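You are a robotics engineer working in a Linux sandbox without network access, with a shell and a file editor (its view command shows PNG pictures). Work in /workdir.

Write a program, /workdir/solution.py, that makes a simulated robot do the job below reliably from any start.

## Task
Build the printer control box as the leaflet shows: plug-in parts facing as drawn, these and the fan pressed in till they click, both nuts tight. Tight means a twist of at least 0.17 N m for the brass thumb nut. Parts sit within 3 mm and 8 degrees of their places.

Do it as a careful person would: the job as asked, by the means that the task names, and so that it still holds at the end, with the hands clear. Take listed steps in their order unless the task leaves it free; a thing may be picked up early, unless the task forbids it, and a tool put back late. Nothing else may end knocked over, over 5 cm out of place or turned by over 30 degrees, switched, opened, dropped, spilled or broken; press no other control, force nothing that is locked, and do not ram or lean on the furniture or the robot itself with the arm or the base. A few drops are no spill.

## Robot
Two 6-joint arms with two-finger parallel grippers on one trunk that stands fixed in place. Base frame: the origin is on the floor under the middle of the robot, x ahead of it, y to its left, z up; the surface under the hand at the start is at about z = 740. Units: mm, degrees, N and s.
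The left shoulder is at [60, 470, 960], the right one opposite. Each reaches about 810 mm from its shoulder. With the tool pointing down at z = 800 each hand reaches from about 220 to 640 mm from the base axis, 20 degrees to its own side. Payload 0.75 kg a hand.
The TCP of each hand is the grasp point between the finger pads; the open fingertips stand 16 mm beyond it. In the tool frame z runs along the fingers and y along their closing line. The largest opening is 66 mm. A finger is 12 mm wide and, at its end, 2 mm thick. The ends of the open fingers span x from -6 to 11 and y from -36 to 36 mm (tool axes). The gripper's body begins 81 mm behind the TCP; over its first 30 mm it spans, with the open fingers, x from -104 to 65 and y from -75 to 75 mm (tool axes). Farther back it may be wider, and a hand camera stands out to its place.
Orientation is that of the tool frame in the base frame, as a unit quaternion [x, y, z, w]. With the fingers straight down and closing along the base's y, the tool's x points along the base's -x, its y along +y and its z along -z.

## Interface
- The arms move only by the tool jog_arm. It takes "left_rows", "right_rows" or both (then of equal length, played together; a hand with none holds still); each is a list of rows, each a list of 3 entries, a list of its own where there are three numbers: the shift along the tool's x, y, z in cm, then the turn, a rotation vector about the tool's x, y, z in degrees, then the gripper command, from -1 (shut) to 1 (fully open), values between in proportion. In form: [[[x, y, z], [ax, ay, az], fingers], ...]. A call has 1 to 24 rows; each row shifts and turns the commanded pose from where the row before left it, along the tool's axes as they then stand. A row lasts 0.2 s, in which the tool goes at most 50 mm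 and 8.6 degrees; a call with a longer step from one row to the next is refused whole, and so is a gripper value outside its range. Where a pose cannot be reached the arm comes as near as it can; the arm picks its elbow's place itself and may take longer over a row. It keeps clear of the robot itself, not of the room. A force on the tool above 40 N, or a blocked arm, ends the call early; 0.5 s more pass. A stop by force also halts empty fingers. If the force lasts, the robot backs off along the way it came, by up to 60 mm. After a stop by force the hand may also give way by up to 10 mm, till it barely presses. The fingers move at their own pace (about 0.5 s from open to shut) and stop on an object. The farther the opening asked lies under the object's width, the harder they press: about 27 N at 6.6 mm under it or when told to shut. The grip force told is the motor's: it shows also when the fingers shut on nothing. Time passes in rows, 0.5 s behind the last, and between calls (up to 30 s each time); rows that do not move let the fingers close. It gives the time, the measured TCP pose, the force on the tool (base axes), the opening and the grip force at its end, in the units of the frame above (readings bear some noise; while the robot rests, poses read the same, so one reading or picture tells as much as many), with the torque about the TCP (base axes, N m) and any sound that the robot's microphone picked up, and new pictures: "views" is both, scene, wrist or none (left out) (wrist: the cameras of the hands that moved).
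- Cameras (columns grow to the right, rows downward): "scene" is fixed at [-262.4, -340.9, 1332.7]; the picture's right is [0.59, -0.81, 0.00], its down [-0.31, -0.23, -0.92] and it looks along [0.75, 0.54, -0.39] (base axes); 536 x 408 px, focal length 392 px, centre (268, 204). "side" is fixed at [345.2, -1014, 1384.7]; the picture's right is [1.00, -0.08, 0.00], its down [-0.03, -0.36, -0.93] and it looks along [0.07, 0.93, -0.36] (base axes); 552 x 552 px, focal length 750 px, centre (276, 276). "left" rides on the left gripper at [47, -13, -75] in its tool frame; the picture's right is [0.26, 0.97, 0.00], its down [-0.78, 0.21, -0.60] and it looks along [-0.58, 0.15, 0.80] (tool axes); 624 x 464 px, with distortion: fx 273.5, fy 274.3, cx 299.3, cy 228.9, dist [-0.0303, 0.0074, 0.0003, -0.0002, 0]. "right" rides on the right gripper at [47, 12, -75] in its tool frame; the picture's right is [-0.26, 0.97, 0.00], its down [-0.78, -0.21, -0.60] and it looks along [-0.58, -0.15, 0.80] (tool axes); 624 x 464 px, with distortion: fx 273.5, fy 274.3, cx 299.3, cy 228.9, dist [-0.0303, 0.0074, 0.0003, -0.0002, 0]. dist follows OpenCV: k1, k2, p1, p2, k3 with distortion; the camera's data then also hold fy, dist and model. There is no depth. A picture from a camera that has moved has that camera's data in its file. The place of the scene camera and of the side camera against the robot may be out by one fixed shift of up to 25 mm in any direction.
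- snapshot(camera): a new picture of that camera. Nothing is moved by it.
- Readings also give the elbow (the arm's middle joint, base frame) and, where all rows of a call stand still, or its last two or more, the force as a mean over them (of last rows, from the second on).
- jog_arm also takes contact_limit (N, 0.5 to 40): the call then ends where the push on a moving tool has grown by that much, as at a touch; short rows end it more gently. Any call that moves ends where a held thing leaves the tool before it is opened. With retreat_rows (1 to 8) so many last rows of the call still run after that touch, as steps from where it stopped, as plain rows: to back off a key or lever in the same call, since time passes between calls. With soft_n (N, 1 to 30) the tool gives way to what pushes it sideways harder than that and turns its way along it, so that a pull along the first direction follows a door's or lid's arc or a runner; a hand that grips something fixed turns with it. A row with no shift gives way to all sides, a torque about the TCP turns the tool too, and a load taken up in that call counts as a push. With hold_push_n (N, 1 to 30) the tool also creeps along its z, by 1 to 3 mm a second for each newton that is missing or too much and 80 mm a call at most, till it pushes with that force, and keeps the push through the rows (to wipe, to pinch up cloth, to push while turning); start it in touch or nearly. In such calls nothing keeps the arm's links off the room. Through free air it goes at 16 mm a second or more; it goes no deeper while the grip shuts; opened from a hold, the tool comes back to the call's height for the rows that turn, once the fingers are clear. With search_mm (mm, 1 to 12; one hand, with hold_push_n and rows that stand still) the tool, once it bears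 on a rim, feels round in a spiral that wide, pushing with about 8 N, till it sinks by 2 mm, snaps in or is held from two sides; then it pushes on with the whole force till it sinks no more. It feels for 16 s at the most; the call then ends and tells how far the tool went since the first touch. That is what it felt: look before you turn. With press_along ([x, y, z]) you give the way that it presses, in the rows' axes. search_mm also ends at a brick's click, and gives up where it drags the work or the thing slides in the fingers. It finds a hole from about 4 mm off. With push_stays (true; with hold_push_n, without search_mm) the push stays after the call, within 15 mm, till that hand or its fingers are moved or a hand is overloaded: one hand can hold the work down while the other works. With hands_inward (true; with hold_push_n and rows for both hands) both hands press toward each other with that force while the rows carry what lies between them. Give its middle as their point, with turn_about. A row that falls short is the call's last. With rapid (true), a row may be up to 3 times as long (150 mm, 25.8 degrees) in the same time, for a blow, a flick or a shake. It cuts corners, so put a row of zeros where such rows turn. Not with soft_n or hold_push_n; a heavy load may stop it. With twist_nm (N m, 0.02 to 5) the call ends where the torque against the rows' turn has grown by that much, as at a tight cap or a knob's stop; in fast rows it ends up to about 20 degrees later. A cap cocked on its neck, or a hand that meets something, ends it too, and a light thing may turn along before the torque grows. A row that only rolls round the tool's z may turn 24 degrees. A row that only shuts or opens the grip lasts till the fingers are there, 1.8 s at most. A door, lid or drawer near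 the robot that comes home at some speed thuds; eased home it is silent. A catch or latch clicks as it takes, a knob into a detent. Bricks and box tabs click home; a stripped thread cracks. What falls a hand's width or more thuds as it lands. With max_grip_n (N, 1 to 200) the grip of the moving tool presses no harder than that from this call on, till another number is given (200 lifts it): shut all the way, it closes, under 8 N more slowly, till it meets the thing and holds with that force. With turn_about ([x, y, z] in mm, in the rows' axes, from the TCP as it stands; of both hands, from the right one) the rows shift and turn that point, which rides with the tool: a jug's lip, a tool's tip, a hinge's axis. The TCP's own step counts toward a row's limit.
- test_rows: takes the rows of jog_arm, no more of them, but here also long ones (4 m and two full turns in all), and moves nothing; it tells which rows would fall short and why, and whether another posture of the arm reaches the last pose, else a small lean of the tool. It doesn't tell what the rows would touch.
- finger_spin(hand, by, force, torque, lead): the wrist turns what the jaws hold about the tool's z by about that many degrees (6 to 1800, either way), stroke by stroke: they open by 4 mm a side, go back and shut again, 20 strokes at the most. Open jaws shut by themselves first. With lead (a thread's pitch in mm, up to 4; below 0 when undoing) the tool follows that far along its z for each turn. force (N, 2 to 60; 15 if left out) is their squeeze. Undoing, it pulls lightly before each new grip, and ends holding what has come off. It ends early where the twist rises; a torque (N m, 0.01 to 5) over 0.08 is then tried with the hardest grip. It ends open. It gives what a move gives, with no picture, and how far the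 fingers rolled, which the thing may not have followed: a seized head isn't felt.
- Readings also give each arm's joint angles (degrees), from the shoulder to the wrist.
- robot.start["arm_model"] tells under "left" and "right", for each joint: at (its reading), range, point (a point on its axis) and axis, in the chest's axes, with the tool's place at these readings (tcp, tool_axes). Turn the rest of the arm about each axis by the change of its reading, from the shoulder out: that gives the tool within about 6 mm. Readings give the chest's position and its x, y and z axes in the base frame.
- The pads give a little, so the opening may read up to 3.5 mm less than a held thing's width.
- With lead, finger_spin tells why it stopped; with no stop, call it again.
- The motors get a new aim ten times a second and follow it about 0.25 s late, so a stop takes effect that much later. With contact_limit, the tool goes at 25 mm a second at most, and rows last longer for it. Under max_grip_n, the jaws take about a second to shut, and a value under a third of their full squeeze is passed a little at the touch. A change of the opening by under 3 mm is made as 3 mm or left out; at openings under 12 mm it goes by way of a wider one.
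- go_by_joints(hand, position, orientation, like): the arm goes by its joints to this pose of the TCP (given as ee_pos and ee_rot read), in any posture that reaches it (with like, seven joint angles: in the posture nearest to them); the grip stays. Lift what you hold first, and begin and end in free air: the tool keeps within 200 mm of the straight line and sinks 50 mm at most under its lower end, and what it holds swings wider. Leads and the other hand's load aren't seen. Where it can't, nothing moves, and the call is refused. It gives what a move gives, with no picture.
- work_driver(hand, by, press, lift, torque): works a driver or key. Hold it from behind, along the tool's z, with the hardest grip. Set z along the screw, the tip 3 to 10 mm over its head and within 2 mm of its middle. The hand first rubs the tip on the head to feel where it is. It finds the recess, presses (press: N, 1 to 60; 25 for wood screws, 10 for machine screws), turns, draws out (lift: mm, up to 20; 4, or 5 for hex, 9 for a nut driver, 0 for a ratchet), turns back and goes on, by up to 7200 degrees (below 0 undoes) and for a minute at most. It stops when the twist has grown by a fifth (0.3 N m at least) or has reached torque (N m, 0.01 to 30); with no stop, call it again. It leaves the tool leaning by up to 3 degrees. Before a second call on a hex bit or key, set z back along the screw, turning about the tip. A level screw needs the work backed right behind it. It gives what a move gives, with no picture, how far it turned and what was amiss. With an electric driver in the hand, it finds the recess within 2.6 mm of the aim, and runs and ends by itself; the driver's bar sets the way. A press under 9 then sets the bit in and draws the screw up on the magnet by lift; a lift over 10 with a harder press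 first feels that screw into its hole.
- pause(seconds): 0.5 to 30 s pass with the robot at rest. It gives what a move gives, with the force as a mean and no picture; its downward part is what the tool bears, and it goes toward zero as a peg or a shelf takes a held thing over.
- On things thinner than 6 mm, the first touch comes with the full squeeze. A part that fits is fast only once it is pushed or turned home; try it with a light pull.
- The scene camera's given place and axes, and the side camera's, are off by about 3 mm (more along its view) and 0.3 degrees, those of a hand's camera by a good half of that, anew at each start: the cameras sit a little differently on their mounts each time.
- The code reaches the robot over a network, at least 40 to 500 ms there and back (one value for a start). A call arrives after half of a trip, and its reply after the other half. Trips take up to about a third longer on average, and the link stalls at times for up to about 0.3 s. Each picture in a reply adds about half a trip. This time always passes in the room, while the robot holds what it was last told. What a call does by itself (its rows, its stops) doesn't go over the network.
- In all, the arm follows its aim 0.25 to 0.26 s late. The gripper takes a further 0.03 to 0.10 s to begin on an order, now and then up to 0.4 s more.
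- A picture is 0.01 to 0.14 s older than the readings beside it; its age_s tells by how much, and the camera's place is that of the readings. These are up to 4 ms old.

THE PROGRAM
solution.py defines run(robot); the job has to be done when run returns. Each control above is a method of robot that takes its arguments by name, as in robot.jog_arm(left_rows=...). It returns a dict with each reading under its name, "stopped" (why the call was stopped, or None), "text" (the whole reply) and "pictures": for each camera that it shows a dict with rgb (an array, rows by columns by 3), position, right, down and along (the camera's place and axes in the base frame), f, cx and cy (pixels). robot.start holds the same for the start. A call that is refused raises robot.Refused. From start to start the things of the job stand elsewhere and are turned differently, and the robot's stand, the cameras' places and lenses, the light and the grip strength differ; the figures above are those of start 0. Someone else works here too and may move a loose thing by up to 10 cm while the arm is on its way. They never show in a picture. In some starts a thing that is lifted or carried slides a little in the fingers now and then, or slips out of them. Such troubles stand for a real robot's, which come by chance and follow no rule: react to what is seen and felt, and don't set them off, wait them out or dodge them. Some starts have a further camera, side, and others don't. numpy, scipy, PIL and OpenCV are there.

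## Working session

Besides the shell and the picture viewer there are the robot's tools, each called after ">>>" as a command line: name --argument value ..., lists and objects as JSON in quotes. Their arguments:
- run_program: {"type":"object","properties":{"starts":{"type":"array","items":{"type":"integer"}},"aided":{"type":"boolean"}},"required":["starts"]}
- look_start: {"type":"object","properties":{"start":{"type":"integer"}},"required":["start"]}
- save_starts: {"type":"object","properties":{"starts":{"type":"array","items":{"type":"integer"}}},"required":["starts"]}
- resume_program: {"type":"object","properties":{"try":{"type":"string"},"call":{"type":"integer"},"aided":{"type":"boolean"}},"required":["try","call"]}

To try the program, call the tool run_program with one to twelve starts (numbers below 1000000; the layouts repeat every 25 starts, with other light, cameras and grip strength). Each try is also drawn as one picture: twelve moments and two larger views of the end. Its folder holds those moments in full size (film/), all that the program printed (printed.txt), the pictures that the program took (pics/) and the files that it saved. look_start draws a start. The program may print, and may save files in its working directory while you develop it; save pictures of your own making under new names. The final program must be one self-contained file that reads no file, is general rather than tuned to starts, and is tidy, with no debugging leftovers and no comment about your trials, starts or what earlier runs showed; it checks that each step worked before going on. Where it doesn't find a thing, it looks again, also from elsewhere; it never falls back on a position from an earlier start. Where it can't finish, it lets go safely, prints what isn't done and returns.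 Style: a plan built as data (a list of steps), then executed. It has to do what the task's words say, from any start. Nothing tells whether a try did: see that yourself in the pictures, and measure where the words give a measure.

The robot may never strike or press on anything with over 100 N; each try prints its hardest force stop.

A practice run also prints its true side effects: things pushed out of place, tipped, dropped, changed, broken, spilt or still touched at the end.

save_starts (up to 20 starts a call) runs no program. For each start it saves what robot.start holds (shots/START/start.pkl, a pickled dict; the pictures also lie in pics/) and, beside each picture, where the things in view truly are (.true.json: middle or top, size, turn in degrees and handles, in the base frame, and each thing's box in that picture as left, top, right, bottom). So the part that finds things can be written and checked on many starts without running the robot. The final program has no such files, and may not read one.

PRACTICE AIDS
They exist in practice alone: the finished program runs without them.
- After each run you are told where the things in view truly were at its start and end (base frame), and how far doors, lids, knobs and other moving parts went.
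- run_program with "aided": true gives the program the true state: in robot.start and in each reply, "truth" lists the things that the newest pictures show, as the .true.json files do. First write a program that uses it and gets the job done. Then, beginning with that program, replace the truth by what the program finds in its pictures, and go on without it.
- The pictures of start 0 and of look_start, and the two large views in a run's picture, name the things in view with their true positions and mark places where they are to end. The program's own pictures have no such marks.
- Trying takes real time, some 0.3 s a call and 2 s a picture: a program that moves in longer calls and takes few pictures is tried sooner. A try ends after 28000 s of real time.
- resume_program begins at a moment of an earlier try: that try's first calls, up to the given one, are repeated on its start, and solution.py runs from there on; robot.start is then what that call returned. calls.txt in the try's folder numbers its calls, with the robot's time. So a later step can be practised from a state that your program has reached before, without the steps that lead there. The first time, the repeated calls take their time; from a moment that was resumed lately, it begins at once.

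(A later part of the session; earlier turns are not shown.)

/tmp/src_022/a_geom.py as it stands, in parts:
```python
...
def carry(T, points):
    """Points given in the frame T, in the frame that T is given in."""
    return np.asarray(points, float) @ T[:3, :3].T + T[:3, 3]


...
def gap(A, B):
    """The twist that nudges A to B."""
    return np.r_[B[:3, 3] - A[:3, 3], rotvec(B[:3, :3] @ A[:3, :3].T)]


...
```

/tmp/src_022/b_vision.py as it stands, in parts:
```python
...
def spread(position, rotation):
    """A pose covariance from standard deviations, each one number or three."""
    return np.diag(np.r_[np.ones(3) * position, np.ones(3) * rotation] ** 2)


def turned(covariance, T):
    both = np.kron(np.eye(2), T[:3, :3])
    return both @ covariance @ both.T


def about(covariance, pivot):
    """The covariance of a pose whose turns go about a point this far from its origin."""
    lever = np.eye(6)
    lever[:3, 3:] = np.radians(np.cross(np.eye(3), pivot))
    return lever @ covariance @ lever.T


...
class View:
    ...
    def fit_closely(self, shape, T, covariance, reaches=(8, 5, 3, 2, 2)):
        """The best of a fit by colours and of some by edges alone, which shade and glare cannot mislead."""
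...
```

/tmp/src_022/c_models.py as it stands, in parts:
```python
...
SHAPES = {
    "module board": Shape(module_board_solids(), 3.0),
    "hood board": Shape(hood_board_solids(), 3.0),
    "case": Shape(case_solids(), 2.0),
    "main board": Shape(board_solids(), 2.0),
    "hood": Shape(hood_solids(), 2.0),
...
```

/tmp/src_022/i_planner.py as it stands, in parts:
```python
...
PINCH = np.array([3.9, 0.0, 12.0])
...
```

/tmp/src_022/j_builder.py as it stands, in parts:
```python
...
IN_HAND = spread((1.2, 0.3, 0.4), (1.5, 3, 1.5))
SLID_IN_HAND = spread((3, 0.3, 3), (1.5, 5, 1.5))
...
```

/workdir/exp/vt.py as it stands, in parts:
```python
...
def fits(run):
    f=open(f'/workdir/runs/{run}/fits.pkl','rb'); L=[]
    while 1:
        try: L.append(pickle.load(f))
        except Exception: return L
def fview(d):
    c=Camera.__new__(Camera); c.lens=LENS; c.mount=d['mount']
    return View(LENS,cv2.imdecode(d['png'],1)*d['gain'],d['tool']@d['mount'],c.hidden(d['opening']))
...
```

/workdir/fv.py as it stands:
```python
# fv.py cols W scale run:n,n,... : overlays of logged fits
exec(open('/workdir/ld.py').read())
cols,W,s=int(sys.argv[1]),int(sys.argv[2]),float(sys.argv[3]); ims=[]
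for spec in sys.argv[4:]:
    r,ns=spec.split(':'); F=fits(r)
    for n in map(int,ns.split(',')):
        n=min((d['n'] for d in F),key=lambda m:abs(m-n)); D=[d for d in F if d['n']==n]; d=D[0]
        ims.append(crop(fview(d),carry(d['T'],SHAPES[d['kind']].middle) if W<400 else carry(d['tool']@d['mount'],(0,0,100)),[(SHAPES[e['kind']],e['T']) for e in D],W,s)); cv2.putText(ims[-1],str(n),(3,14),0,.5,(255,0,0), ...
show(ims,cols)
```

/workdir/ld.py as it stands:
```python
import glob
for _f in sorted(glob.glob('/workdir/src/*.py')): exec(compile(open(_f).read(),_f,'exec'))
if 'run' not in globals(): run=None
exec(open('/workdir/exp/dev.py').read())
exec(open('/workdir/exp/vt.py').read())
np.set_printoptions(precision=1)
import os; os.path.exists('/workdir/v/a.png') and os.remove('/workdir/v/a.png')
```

```bash
cd /workdir; grep -n "def fview" -A8 exp/vt.py; grep -n "def fits" -A6 exp/vt.py; export OMP_NUM_THREADS=1; cat > exp/m31.py <<'E'
exec(open('/workdir/ld.py').read())
import sys
for d in sorted(glob.glob('/workdir/runs/022_start*')):
    run=d.split('/')[-1]; out=[]
    for f in fits(run):
        if f['tag']=='hand' and f['kind'] in sys.argv[1:]:
            v=fview(run,f); v.aloft=True; T=f['T']; sh=SHAPES[f['kind']]; tool=f['tool']
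            pivot=carry(tool,PINCH)-T[:3,3]
            near,slid=(v.fit_closely(sh,T,about(turned(c,tool),pivot),r) for c,r in ((IN_HAND,(8,5,3,2,2)),(SLID_IN_HAND,(16,12,8,5,3,2,2))))
            fit=slid if slid.edges>near.edges else near
            kept=v.fit(sh,T,spread(.1,.1),(2,)).edges
            print(run[9:],f['n'],f['kind'][:4],f'{kept:.2f}/{fit.edges:.2f}',' '.join(f'{x:.1f}' for x in gap(T,fit.T)))
E
python3 exp/m31.py 'main board' hood 2>&1 | awk '{s=0; for(i=5;i<=10;i++) s+=$i*$i; if (s>0.5) print; else n++} END{print n" small"}'
```

```text
190:def fview(d):
191-    c=Camera.__new__(Camera); c.lens=LENS; c.mount=d['mount']
192-    return View(LENS,cv2.imdecode(d['png'],1)*d['gain'],d['tool']@d['mount'],c.hidden(d['opening']))
193-def track(run,a,b,h):
194-    C=calls(run)
195-    for n in range(a,b+1):
196-        r=C[n][2]
197-        if C[n][0] not in('pause','snapshot'): print(n,C[n][0][0],*np.round(r[h+'_ee_pos']).astype(int),'q',*np.round(r[h+'_joint angles']).astype(int)[JOINTS],'o',int(r[h+'_opening']),'F',*np.round(r[h+'_wrist_force']).astype(int))
198-def raw(run,ns,cols=3,s=.6):
185:def fits(run):
186-    f=open(f'/workdir/runs/{run}/fits.pkl','rb'); L=[]
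187-    while 1:
188-        try: L.append(pickle.load(f))
189-        except Exception: return L
190-def fview(d):
191-    c=Camera.__new__(Camera); c.lens=LENS; c.mount=d['mount']
TypeError: fview() takes 1 positional argument but 2 were given
3 small
```

```bash
cd /workdir && export OMP_NUM_THREADS=1; grep -n "LENS" exp/vt.py fv.py | head -4; sed -i 's/fview(run,f)/fview(f)/; s/out=\[\]/LENS=Lens(pickle.load(open(d+"\/start.pkl","rb"))["pictures"]["left"])/' exp/m31.py; python3 exp/m31.py 'main board' hood 2>&1 | awk '{s=0; for(i=5;i<=10;i++) s+=$i*$i; if (s>0.5) print; else n++} END{print n" small"}'
```

```text
exp/vt.py:9:    d['C']=pose(p['position'],u@v); d['img']=LENS.straighten(p['rgb'])
exp/vt.py:13:LENS=Lens(pickle.load(open('/workdir/shots/0/start.pkl','rb'))['pictures']['left'])
exp/vt.py:17:    near,faces=LENS.render(shape,T)
exp/vt.py:18:    P=carry(T,shape.points); uv=LENS.project(P)
27 230 main 0.52/0.62 0.1 0.1 0.0 0.4 -0.8 0.1
3 235 main 0.25/0.62 -0.2 0.6 -5.9 0.1 0.7 0.1
3 238 main 0.26/0.55 -0.1 0.5 -6.1 -0.1 0.3 0.1
3 251 main 0.30/0.57 -0.1 0.6 -6.0 0.1 -0.0 0.2
3 267 main 0.29/0.64 0.0 0.6 -5.9 0.3 -0.7 0.1
3 273 main 0.19/0.60 -0.0 0.7 -5.8 0.5 -0.3 0.1
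3 277 main 0.23/0.64 0.1 -0.0 -5.9 -0.4 -0.4 0.0
3 316 main 0.12/0.18 -0.1 0.8 -1.9 -1.0 0.1 -0.7
36 1284 hood 0.32/0.65 -0.1 1.4 -0.1 2.1 0.1 0.0
36 1287 hood 0.34/0.70 -0.1 1.4 -0.1 2.1 0.1 0.1
5 248 main 0.51/0.55 0.2 -0.2 0.4 -0.2 -0.7 -0.2
5 1261 hood 0.63/0.78 0.1 -0.5 0.0 -0.7 -0.1 0.1
8 237 main 0.53/0.58 -0.1 0.0 0.1 0.2 0.8 -0.1
59 small
```

```bash
cd /workdir && export OMP_NUM_THREADS=1; python3 exp/m31.py driver radio 'red fuse' 'blue fuse' 'green plug' 'orange plug' nut fan > /tmp/m31.txt 2>&1; sed 's/red /red/' /tmp/m31.txt | sed 's/red/red /' | awk '{s=0; for(i=5;i<=7;i++) s+=$i*$i; t=0; for(i=8;i<=10;i++) t+=$i*$i; if (s>1.0||t>12) print; else n++} END{print n" small"}'
```

```text
10 279 driv 0.52/0.60 0.1 -0.6 -3.3 4.3 0.0 -0.4
10 282 driv 0.43/0.61 -0.4 -0.1 -2.6 4.8 0.6 -0.0
10 285 driv 0.51/0.60 -0.3 0.8 0.8 1.0 0.2 0.1
10 302 driv 0.51/0.61 -0.2 0.1 -2.1 4.7 0.4 -0.2
10 407 driv 0.51/0.72 -0.1 -0.7 -2.6 3.7 0.1 -0.4
10 498 driv 0.69/0.61 -2.2 -1.2 2.1 -1.7 3.5 0.0
10 504 driv 0.65/0.54 -0.3 1.2 0.9 1.8 0.2 -1.0
10 603 driv 0.61/0.78 -0.2 -1.2 -0.0 -2.8 0.2 -0.5
10 606 driv 0.49/0.73 -0.1 -1.1 -0.1 -2.6 0.2 -0.3
10 721 red  0.58/0.59 -0.0 0.4 -1.7 -1.0 0.4 -0.2
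10 724 red  0.42/0.55 0.2 -1.2 -1.2 -5.1 0.2 -1.3
10 826 blue 0.68/0.68 0.0 0.6 -1.5 1.5 -0.6 -0.6
10 857 blue 0.88/0.91 -0.8 -1.7 -0.3 -0.1 0.2 0.5
10 861 blue 0.39/0.54 -0.0 -3.5 0.5 -3.3 0.1 -0.1
10 865 blue 0.42/0.54 0.2 -2.3 -1.5 -7.7 -0.5 0.0
10 1003 gree 0.56/0.64 -0.1 0.1 1.1 0.6 0.2 -0.6
10 1008 gree 0.54/0.67 0.1 -0.0 1.5 -0.2 0.1 -0.7
10 1078 oran 0.78/0.94 2.3 -1.4 -0.4 -0.1 -1.1 0.4
10 1082 oran 0.76/0.88 0.0 -0.2 -1.9 -2.3 -0.4 -0.3
10 1111 oran 0.69/0.82 0.7 -0.2 -2.2 0.4 1.1 -0.1
10 1114 oran 0.76/0.83 0.0 -0.6 -1.4 0.3 -0.7 -0.3
25 299 driv 0.60/0.65 -0.3 -0.8 1.7 -0.3 0.3 -0.0
25 302 driv 0.45/0.60 -0.4 3.9 1.3 14.1 0.9 -0.4
25 373 driv 0.66/0.65 0.5 0.7 -1.5 0.4 -0.3 -0.4
25 379 driv 0.56/0.56 -0.3 0.2 -2.3 5.5 0.6 -0.1
25 456 driv 0.60/0.65 0.0 3.8 4.0 10.6 -0.3 -0.0
25 459 driv 0.55/0.59 -0.2 0.7 -0.1 4.3 0.3 -0.3
25 566 driv 0.53/0.65 -0.1 -0.1 -2.3 4.0 0.1 -0.7
25 610 radi 0.72/0.77 0.5 0.2 -1.1 0.4 0.4 0.1
25 649 red  0.27/0.31 0.2 0.4 -1.3 1.7 -0.8 -0.2
25 683 red  0.23/0.31 0.5 0.6 -2.2 4.2 -2.6 0.5
25 722 red  0.71/0.76 0.6 0.4 1.3 1.4 -1.2 0.1
25 755 red  0.38/0.76 -0.0 4.2 -3.7 9.8 0.1 -0.5
25 758 red  0.45/0.65 -0.1 0.7 -4.0 -1.1 0.6 -0.6
25 806 blue 0.52/0.72 0.7 0.8 -1.5 0.5 -0.6 -2.4
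25 809 blue 0.50/0.70 1.1 -0.0 -1.8 -0.6 -1.9 -2.3
25 842 blue 0.88/0.91 0.1 -0.1 -0.2 -2.2 -2.9 0.2
25 845 blue 0.86/0.86 0.1 -0.1 -0.5 -3.5 -0.0 0.1
25 880 blue 0.61/0.74 0.0 -0.0 -2.6 -2.3 0.6 -0.3
25 885 blue 0.49/0.64 0.4 -0.0 -2.4 -2.4 -0.5 -0.6
25 977 gree 0.73/0.97 -0.0 -0.1 -1.6 -1.2 -0.2 0.3
25 1013 gree 0.67/0.74 0.0 0.0 1.2 -1.8 -0.7 0.7
25 1061 oran 0.79/0.84 -0.6 -1.0 -0.5 -7.5 2.3 -0.0
25 1105 oran 0.72/0.85 0.2 -0.2 -1.0 1.2 0.1 0.2
27 300 driv 0.63/0.62 0.2 -1.1 -0.9 1.2 0.5 0.2
27 338 driv 0.45/0.52 -0.1 1.0 1.6 0.9 0.2 0.1
27 342 driv 0.53/0.60 0.3 -0.6 -2.2 3.5 -0.3 -0.0
27 382 driv 0.50/0.59 -0.1 0.3 0.6 -1.3 -2.9 1.4
27 414 driv 0.72/0.72 0.8 -0.8 -0.4 0.3 0.1 0.4
27 418 driv 0.63/0.69 0.3 -0.7 -1.9 0.3 -0.5 -0.7
27 455 driv 0.50/0.70 -0.1 -1.4 -0.8 -2.6 0.0 -0.5
27 459 driv 0.51/0.66 0.3 -1.2 -0.7 -2.0 -0.7 -0.9
27 478 driv 0.50/0.62 0.4 -0.7 -2.2 3.4 -0.5 -0.3
27 548 driv 0.58/0.60 -0.0 0.5 1.2 0.0 0.5 -0.1
27 756 red  0.59/0.64 0.8 -0.8 -2.7 -0.8 -2.5 0.4
27 790 red  0.67/0.76 0.2 1.8 -0.4 0.1 0.0 -0.6
27 794 red  0.44/0.68 -0.2 -1.3 -0.6 -3.7 0.4 -0.2
27 797 red  0.30/0.49 -0.1 0.8 -2.9 0.6 0.1 -0.2
27 848 blue 0.63/0.70 0.4 1.1 -1.3 0.8 -0.3 -0.4
27 887 blue 0.54/0.67 0.4 0.9 2.9 3.7 0.5 -0.6
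27 890 blue 0.39/0.74 -0.3 -0.9 -3.6 -4.8 -0.6 0.2
27 925 blue 0.60/0.60 0.2 0.5 1.5 2.5 0.5 -0.3
27 928 blue 0.52/0.68 -0.3 -1.4 -4.3 -9.2 -0.5 0.3
27 957 blue 0.51/0.54 0.3 0.9 2.8 0.1 0.3 -0.5
27 988 blue 0.48/0.63 0.1 0.5 2.4 5.1 1.1 0.2
27 991 blue 0.36/0.56 0.3 0.7 2.8 8.9 0.2 -0.3
27 1023 blue 0.49/0.60 0.3 0.9 2.2 -0.2 0.5 -0.4
27 1127 blue 0.54/0.66 0.3 0.6 2.4 4.0 0.9 -0.1
27 1130 blue 0.42/0.57 0.2 0.4 1.6 6.5 0.1 -0.4
27 1161 blue 0.52/0.61 0.3 0.7 2.6 4.4 0.4 -0.4
27 1164 blue 0.52/0.67 -0.2 -1.1 -3.8 -8.3 -0.8 0.0
27 1196 blue 0.32/0.60 -0.0 -1.0 -2.8 -2.2 -0.0 -0.2
27 1199 blue 0.39/0.71 -0.0 -0.6 -2.5 -1.0 0.1 0.3
29 286 driv 0.47/0.57 -0.8 0.7 0.8 0.4 0.9 -0.8
29 289 driv 0.40/0.56 -0.5 -0.5 -2.7 4.0 0.8 -0.2
29 335 driv 0.57/0.68 -0.4 -1.0 0.4 -1.7 0.9 0.6
29 367 driv 0.68/0.64 0.1 0.5 1.2 -0.0 0.3 -0.1
29 391 driv 0.37/0.62 -0.1 -0.4 -1.9 3.9 0.4 -0.4
29 465 driv 0.54/0.60 -0.1 1.3 1.7 1.6 -0.1 0.4
29 471 driv 0.45/0.65 -0.2 1.0 0.1 2.5 0.2 -0.3
29 489 driv 0.41/0.63 0.1 -0.3 -2.3 4.4 -0.1 -0.1
29 557 driv 0.57/0.71 0.7 -0.4 -1.1 -0.6 -0.4 -0.2
29 740 red  0.84/0.94 -1.0 -2.2 -0.2 -2.5 1.0 0.6
29 743 red  0.52/0.64 0.2 0.4 -3.6 -2.8 -0.5 0.1
29 746 red  0.50/0.55 0.3 0.1 -2.6 -2.7 -0.5 -0.6
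29 824 blue 0.59/0.63 0.3 0.3 -1.0 0.6 -0.7 -0.4
29 827 blue 0.70/0.74 -0.1 0.5 -1.2 0.7 0.1 -0.1
29 858 blue 0.83/0.82 0.1 -1.8 -0.3 -0.3 -0.1 0.1
29 862 blue 0.51/0.72 0.1 -0.2 -2.9 -2.5 0.3 -0.3
29 865 blue 0.40/0.68 -0.0 -0.7 -4.2 -5.0 0.1 -0.0
29 1012 gree 0.66/0.71 -0.4 -0.1 -1.2 0.4 -0.3 0.3
29 1126 oran 0.65/0.76 0.2 -0.4 -1.5 1.5 0.1 0.3
29 1129 oran 0.67/0.78 0.0 -0.6 -1.5 1.1 0.7 -0.2
3 433 driv 0.40/0.54 -0.2 -1.1 -3.8 2.4 0.7 0.2
3 437 driv 0.41/0.59 -0.4 -0.9 -3.4 2.4 0.7 -0.5
3 471 driv 0.41/0.61 -0.3 -0.5 -2.9 3.3 0.4 -0.3
3 576 driv 0.54/0.63 -0.1 -0.9 -2.2 2.8 0.0 -1.1
3 580 driv 0.55/0.65 -0.1 -1.3 -2.7 2.6 0.2 -0.7
3 645 driv 0.59/0.73 1.2 0.8 -0.7 -1.0 0.6 -0.1
3 680 driv 0.52/0.67 -0.2 -1.0 -1.8 2.4 0.3 -0.2
3 684 driv 0.44/0.61 0.2 -1.3 -2.3 2.2 -0.3 -1.0
3 751 driv 0.53/0.57 -0.2 -1.0 0.7 -1.5 0.2 -0.4
3 754 driv 0.41/0.54 0.1 0.1 -2.2 0.1 -0.4 -1.1
3 758 driv 0.41/0.59 0.3 -0.4 -2.7 -0.5 -0.4 -0.5
3 899 red  0.57/0.68 0.5 0.5 -1.8 0.3 -1.4 0.0
3 902 red  0.60/0.68 -0.6 -0.8 -2.6 -1.6 3.1 -1.0
3 940 red  0.46/0.51 -0.3 0.2 -3.0 -1.8 0.7 0.4
3 987 blue 0.64/0.71 -0.3 0.3 -1.3 -0.6 -3.2 -0.5
3 1069 gree 0.77/0.80 -0.4 1.6 -0.4 0.3 0.3 0.5
3 1073 gree 0.68/0.99 0.0 0.4 -2.4 -0.9 -1.0 0.5
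3 1103 gree 0.72/0.82 -0.2 -0.4 1.9 -0.2 2.3 -0.1
3 1110 gree 0.63/0.70 0.2 -0.4 1.1 -2.3 0.1 0.3
3 1173 oran 0.67/0.82 -0.1 0.1 1.5 2.1 -0.3 0.2
36 349 driv 0.56/0.59 -0.0 1.0 5.2 -1.1 -0.4 -1.0
36 352 driv 0.58/0.67 0.0 -1.3 -2.6 2.4 0.0 -0.4
36 372 driv 0.60/0.67 -0.1 -1.2 -2.3 2.4 0.2 -0.3
36 444 driv 0.47/0.67 0.0 -1.4 -0.9 -2.6 0.1 -0.1
36 466 driv 0.62/0.71 -0.2 -0.8 -2.2 3.2 0.4 -0.1
36 547 driv 0.54/0.58 0.0 -1.3 -3.0 2.7 -0.1 -0.7
36 552 driv 0.59/0.65 0.2 -1.4 -2.8 2.5 -0.2 -0.7
36 624 driv 0.56/0.81 -0.0 1.0 -0.1 3.0 0.2 0.2
36 627 driv 0.51/0.68 -0.3 0.4 -2.5 -3.7 0.3 0.5
36 699 radi 0.40/0.51 0.9 0.3 0.9 0.6 -1.1 -0.5
36 774 red  0.45/0.55 -0.2 0.1 -3.0 -2.0 0.5 0.5
36 779 red  0.25/0.52 -0.1 -1.5 -4.0 -8.0 0.2 0.1
36 848 blue 0.51/0.71 -2.3 -1.6 0.7 -2.8 4.6 -0.2
36 942 blue 0.51/0.74 -2.3 -1.7 0.7 -2.4 3.6 -0.2
36 991 blue 0.74/0.75 0.4 -0.1 -1.3 -1.2 0.8 -0.4
36 1022 blue 0.69/0.74 -0.3 -0.4 1.3 0.1 -0.7 -0.0
36 1159 oran 0.65/0.72 0.2 0.3 -1.2 1.6 0.5 0.0
36 1195 oran 0.76/0.93 1.2 -0.7 -0.7 0.5 -0.1 0.5
36 1199 oran 0.67/0.79 1.0 0.1 -1.4 -0.3 -0.6 -0.7
36 1232 oran 0.67/0.87 -0.2 -0.4 -1.7 0.9 -0.4 -0.2
36 1238 oran 0.56/0.82 0.1 -0.5 -1.1 -0.8 -0.6 0.6
36 1369 nut 0.89/0.93 0.5 0.2 0.9 -0.2 -0.5 0.1
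5 289 driv 0.68/0.78 0.1 -2.9 0.2 -2.9 -1.4 -0.6
5 292 driv 0.58/0.73 0.3 0.8 -1.3 2.6 -0.5 -0.4
5 295 driv 0.69/0.77 0.4 0.4 -1.5 1.7 -0.6 -0.1
5 367 driv 0.58/0.71 -1.0 -0.8 1.4 -0.7 1.3 -1.1
5 448 driv 0.74/0.82 1.0 0.7 -0.4 -0.3 0.2 0.1
5 452 driv 0.65/0.76 0.2 -0.3 -1.7 0.7 0.1 -0.6
5 481 driv 0.62/0.69 0.4 0.3 -2.2 4.6 1.8 0.6
5 553 driv 0.79/0.83 -1.2 -0.9 -0.3 -0.2 -0.0 0.1
5 591 driv 0.75/0.78 0.0 -0.5 -1.6 1.1 -0.2 -0.8
5 612 driv 0.66/0.66 -0.1 -0.5 -1.1 0.7 0.0 -0.8
5 724 red  0.80/0.84 0.8 -1.4 -0.3 -0.1 -0.3 -0.1
5 728 red  0.50/0.53 0.1 0.0 -3.0 -2.1 0.1 -0.2
5 731 red  0.34/0.68 -0.1 -0.7 -3.1 -4.1 0.9 -0.9
5 771 blue 0.56/0.80 -1.2 -0.8 0.1 -2.8 4.4 0.3
5 869 blue 0.63/0.73 0.5 0.5 -1.9 0.2 -1.7 -0.3
5 872 blue 0.58/0.66 -0.6 0.5 -1.8 2.5 1.4 -0.9
5 906 blue 0.54/0.78 -2.4 -1.9 1.0 -1.3 1.2 -0.1
5 939 blue 0.63/0.74 0.3 -0.4 -1.6 1.7 -0.6 -0.6
5 942 blue 0.65/0.73 0.1 -0.5 -1.4 1.4 -0.2 -0.7
5 1027 gree 0.67/0.97 0.5 0.5 -1.8 0.2 1.7 -0.2
5 1062 gree 0.63/0.60 0.3 0.4 1.2 -0.6 -0.4 -1.1
5 1066 gree 0.56/0.73 0.3 0.2 1.6 -1.7 -0.2 -1.5
5 1182 oran 0.90/0.96 -0.1 0.1 1.1 0.4 1.3 0.3
6 298 driv 0.60/0.69 -0.3 -1.0 -0.0 -2.2 0.5 -0.3
6 409 driv 0.54/0.64 -0.2 0.8 1.0 0.7 -0.3 -0.9
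6 487 driv 0.72/0.81 1.0 -1.4 -0.6 0.4 0.4 -0.0
6 491 driv 0.63/0.71 0.3 -0.7 -1.9 0.1 -0.4 -0.6
6 528 driv 0.61/0.63 -0.2 0.3 2.7 0.1 0.4 0.4
6 531 driv 0.54/0.59 0.2 -0.8 -1.9 2.7 -0.1 -0.4
6 548 driv 0.59/0.67 0.3 -1.0 -2.5 3.1 -0.2 -0.4
6 624 driv 0.66/0.69 0.4 -0.3 0.9 -0.1 -0.3 0.1
6 733 red  0.53/0.63 -0.2 0.5 -2.9 -1.3 0.5 0.3
6 736 red  0.42/0.50 0.2 0.2 -3.1 -2.2 -0.6 -0.4
6 844 blue 0.36/0.57 0.2 -4.0 1.9 -4.4 -0.4 -0.1
6 848 blue 0.18/0.58 -0.0 -1.6 -3.9 -7.3 0.0 -0.3
6 900 gree 0.89/0.98 -0.0 -0.4 -1.0 -1.8 1.2 -0.7
6 1016 oran 0.63/0.74 -0.8 -0.2 2.7 0.1 -4.4 -0.4
6 1051 oran 0.77/0.89 0.5 -0.5 -1.2 0.5 0.3 0.1
6 1054 oran 0.71/0.81 -0.4 1.5 -0.1 3.7 0.9 -0.1
6 1057 oran 0.73/0.83 -0.0 -0.5 -1.0 0.0 0.5 0.2
7 268 driv 0.59/0.70 -0.2 -0.1 -1.6 3.6 -0.0 -1.7
7 271 driv 0.51/0.60 0.2 -0.2 -2.0 3.9 -0.5 -0.8
7 275 driv 0.49/0.60 0.3 -0.2 -2.0 4.0 -0.6 -1.0
7 393 driv 0.63/0.64 -0.1 -0.5 1.0 -0.2 -0.1 -0.1
7 475 driv 0.62/0.63 -0.2 0.5 -1.5 5.3 0.4 -0.1
7 585 red  0.53/0.60 0.2 -1.4 -0.6 -5.1 -0.7 0.0
7 588 red  0.48/0.58 0.1 -2.4 -1.2 -8.8 -0.1 0.0
7 701 blue 0.34/0.51 0.2 -0.3 -3.7 -3.0 -0.5 0.1
7 704 blue 0.51/0.56 -0.0 -2.3 -1.2 -8.1 0.3 0.2
7 706 blue 0.44/0.57 0.1 -2.2 -0.5 -7.1 -0.2 0.2
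7 783 blue 0.35/0.57 -0.3 0.0 -4.0 -2.4 0.5 1.0
7 787 blue 0.35/0.56 0.1 0.1 -3.0 -1.8 -0.2 0.9
7 905 gree 0.72/0.80 -0.4 -0.2 -0.9 -0.1 -0.1 0.1
7 909 gree 0.62/0.73 0.2 0.5 -1.0 0.2 -0.8 -0.0
7 912 gree 0.73/0.79 -0.0 0.6 -1.3 0.2 -0.3 -0.4
7 992 oran 0.83/0.92 -0.6 0.2 -1.8 -0.2 -1.0 -0.0
7 996 oran 0.71/0.78 -0.1 -0.7 -1.5 0.3 -0.3 0.3
8 315 driv 0.51/0.58 -0.2 1.1 4.0 0.5 0.1 -0.3
8 318 driv 0.57/0.69 -0.1 -1.1 -1.7 1.7 0.1 -0.4
8 412 driv 0.48/0.65 -0.1 -1.3 -2.6 2.6 0.2 -0.2
8 435 driv 0.59/0.74 -0.1 -1.5 -0.6 -2.6 0.0 -0.3
8 501 driv 0.55/0.70 0.8 1.0 -3.1 -2.6 1.2 -0.4
8 504 driv 0.54/0.57 -0.2 0.3 1.9 0.9 0.2 -0.3
8 508 driv 0.44/0.56 -0.4 -1.0 -0.0 -2.0 0.5 -0.1
8 528 driv 0.46/0.65 -0.3 -1.6 -3.0 2.6 0.4 -0.5
8 564 driv 0.51/0.68 -0.2 0.0 -1.3 1.0 -1.1 -0.6
8 593 driv 0.44/0.65 0.1 -0.8 -5.1 3.2 0.3 -0.9
8 598 driv 0.57/0.66 -0.1 -1.1 -3.1 -2.2 0.2 -1.1
8 616 driv 0.41/0.56 -0.3 -0.3 -2.6 -0.2 0.3 0.8
8 686 radi 0.36/0.42 0.2 0.1 -1.0 0.5 -1.2 0.4
8 726 red  0.67/0.70 -0.3 -0.1 1.2 -0.7 -1.3 -0.0
8 759 red  0.80/0.94 1.8 -3.2 -0.5 -0.4 -0.2 -0.1
8 763 red  0.38/0.73 -0.0 1.4 -4.4 -2.4 0.5 0.4
8 766 red  0.17/0.52 -0.0 1.8 4.2 8.4 0.4 0.7
8 879 blue 0.63/0.74 -0.3 -0.9 -1.8 0.6 0.2 0.7
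8 910 blue 0.71/0.75 -2.0 -3.2 -0.0 -2.0 1.0 -0.3
8 917 blue 0.26/0.56 0.5 -3.7 -0.2 -11.9 -1.1 -0.9
8 1007 gree 0.70/0.82 0.7 -1.8 0.5 -0.7 -0.0 -0.3
8 1039 gree 0.72/0.79 -0.2 0.0 -1.2 0.1 -0.4 -0.3
8 1123 oran 0.79/0.91 -1.3 0.7 -2.4 -2.9 -4.3 0.4
8 1127 oran 0.71/0.98 -0.0 2.8 -2.3 4.2 -0.7 0.1
8 1156 oran 0.84/0.93 -0.1 -0.5 -1.4 0.5 -0.2 0.2
8 1159 oran 0.78/0.83 -0.1 -0.7 -1.5 0.2 -0.2 -0.4
8 1181 oran 0.52/0.71 0.3 1.1 0.4 2.0 -0.7 -0.1
431 small
```

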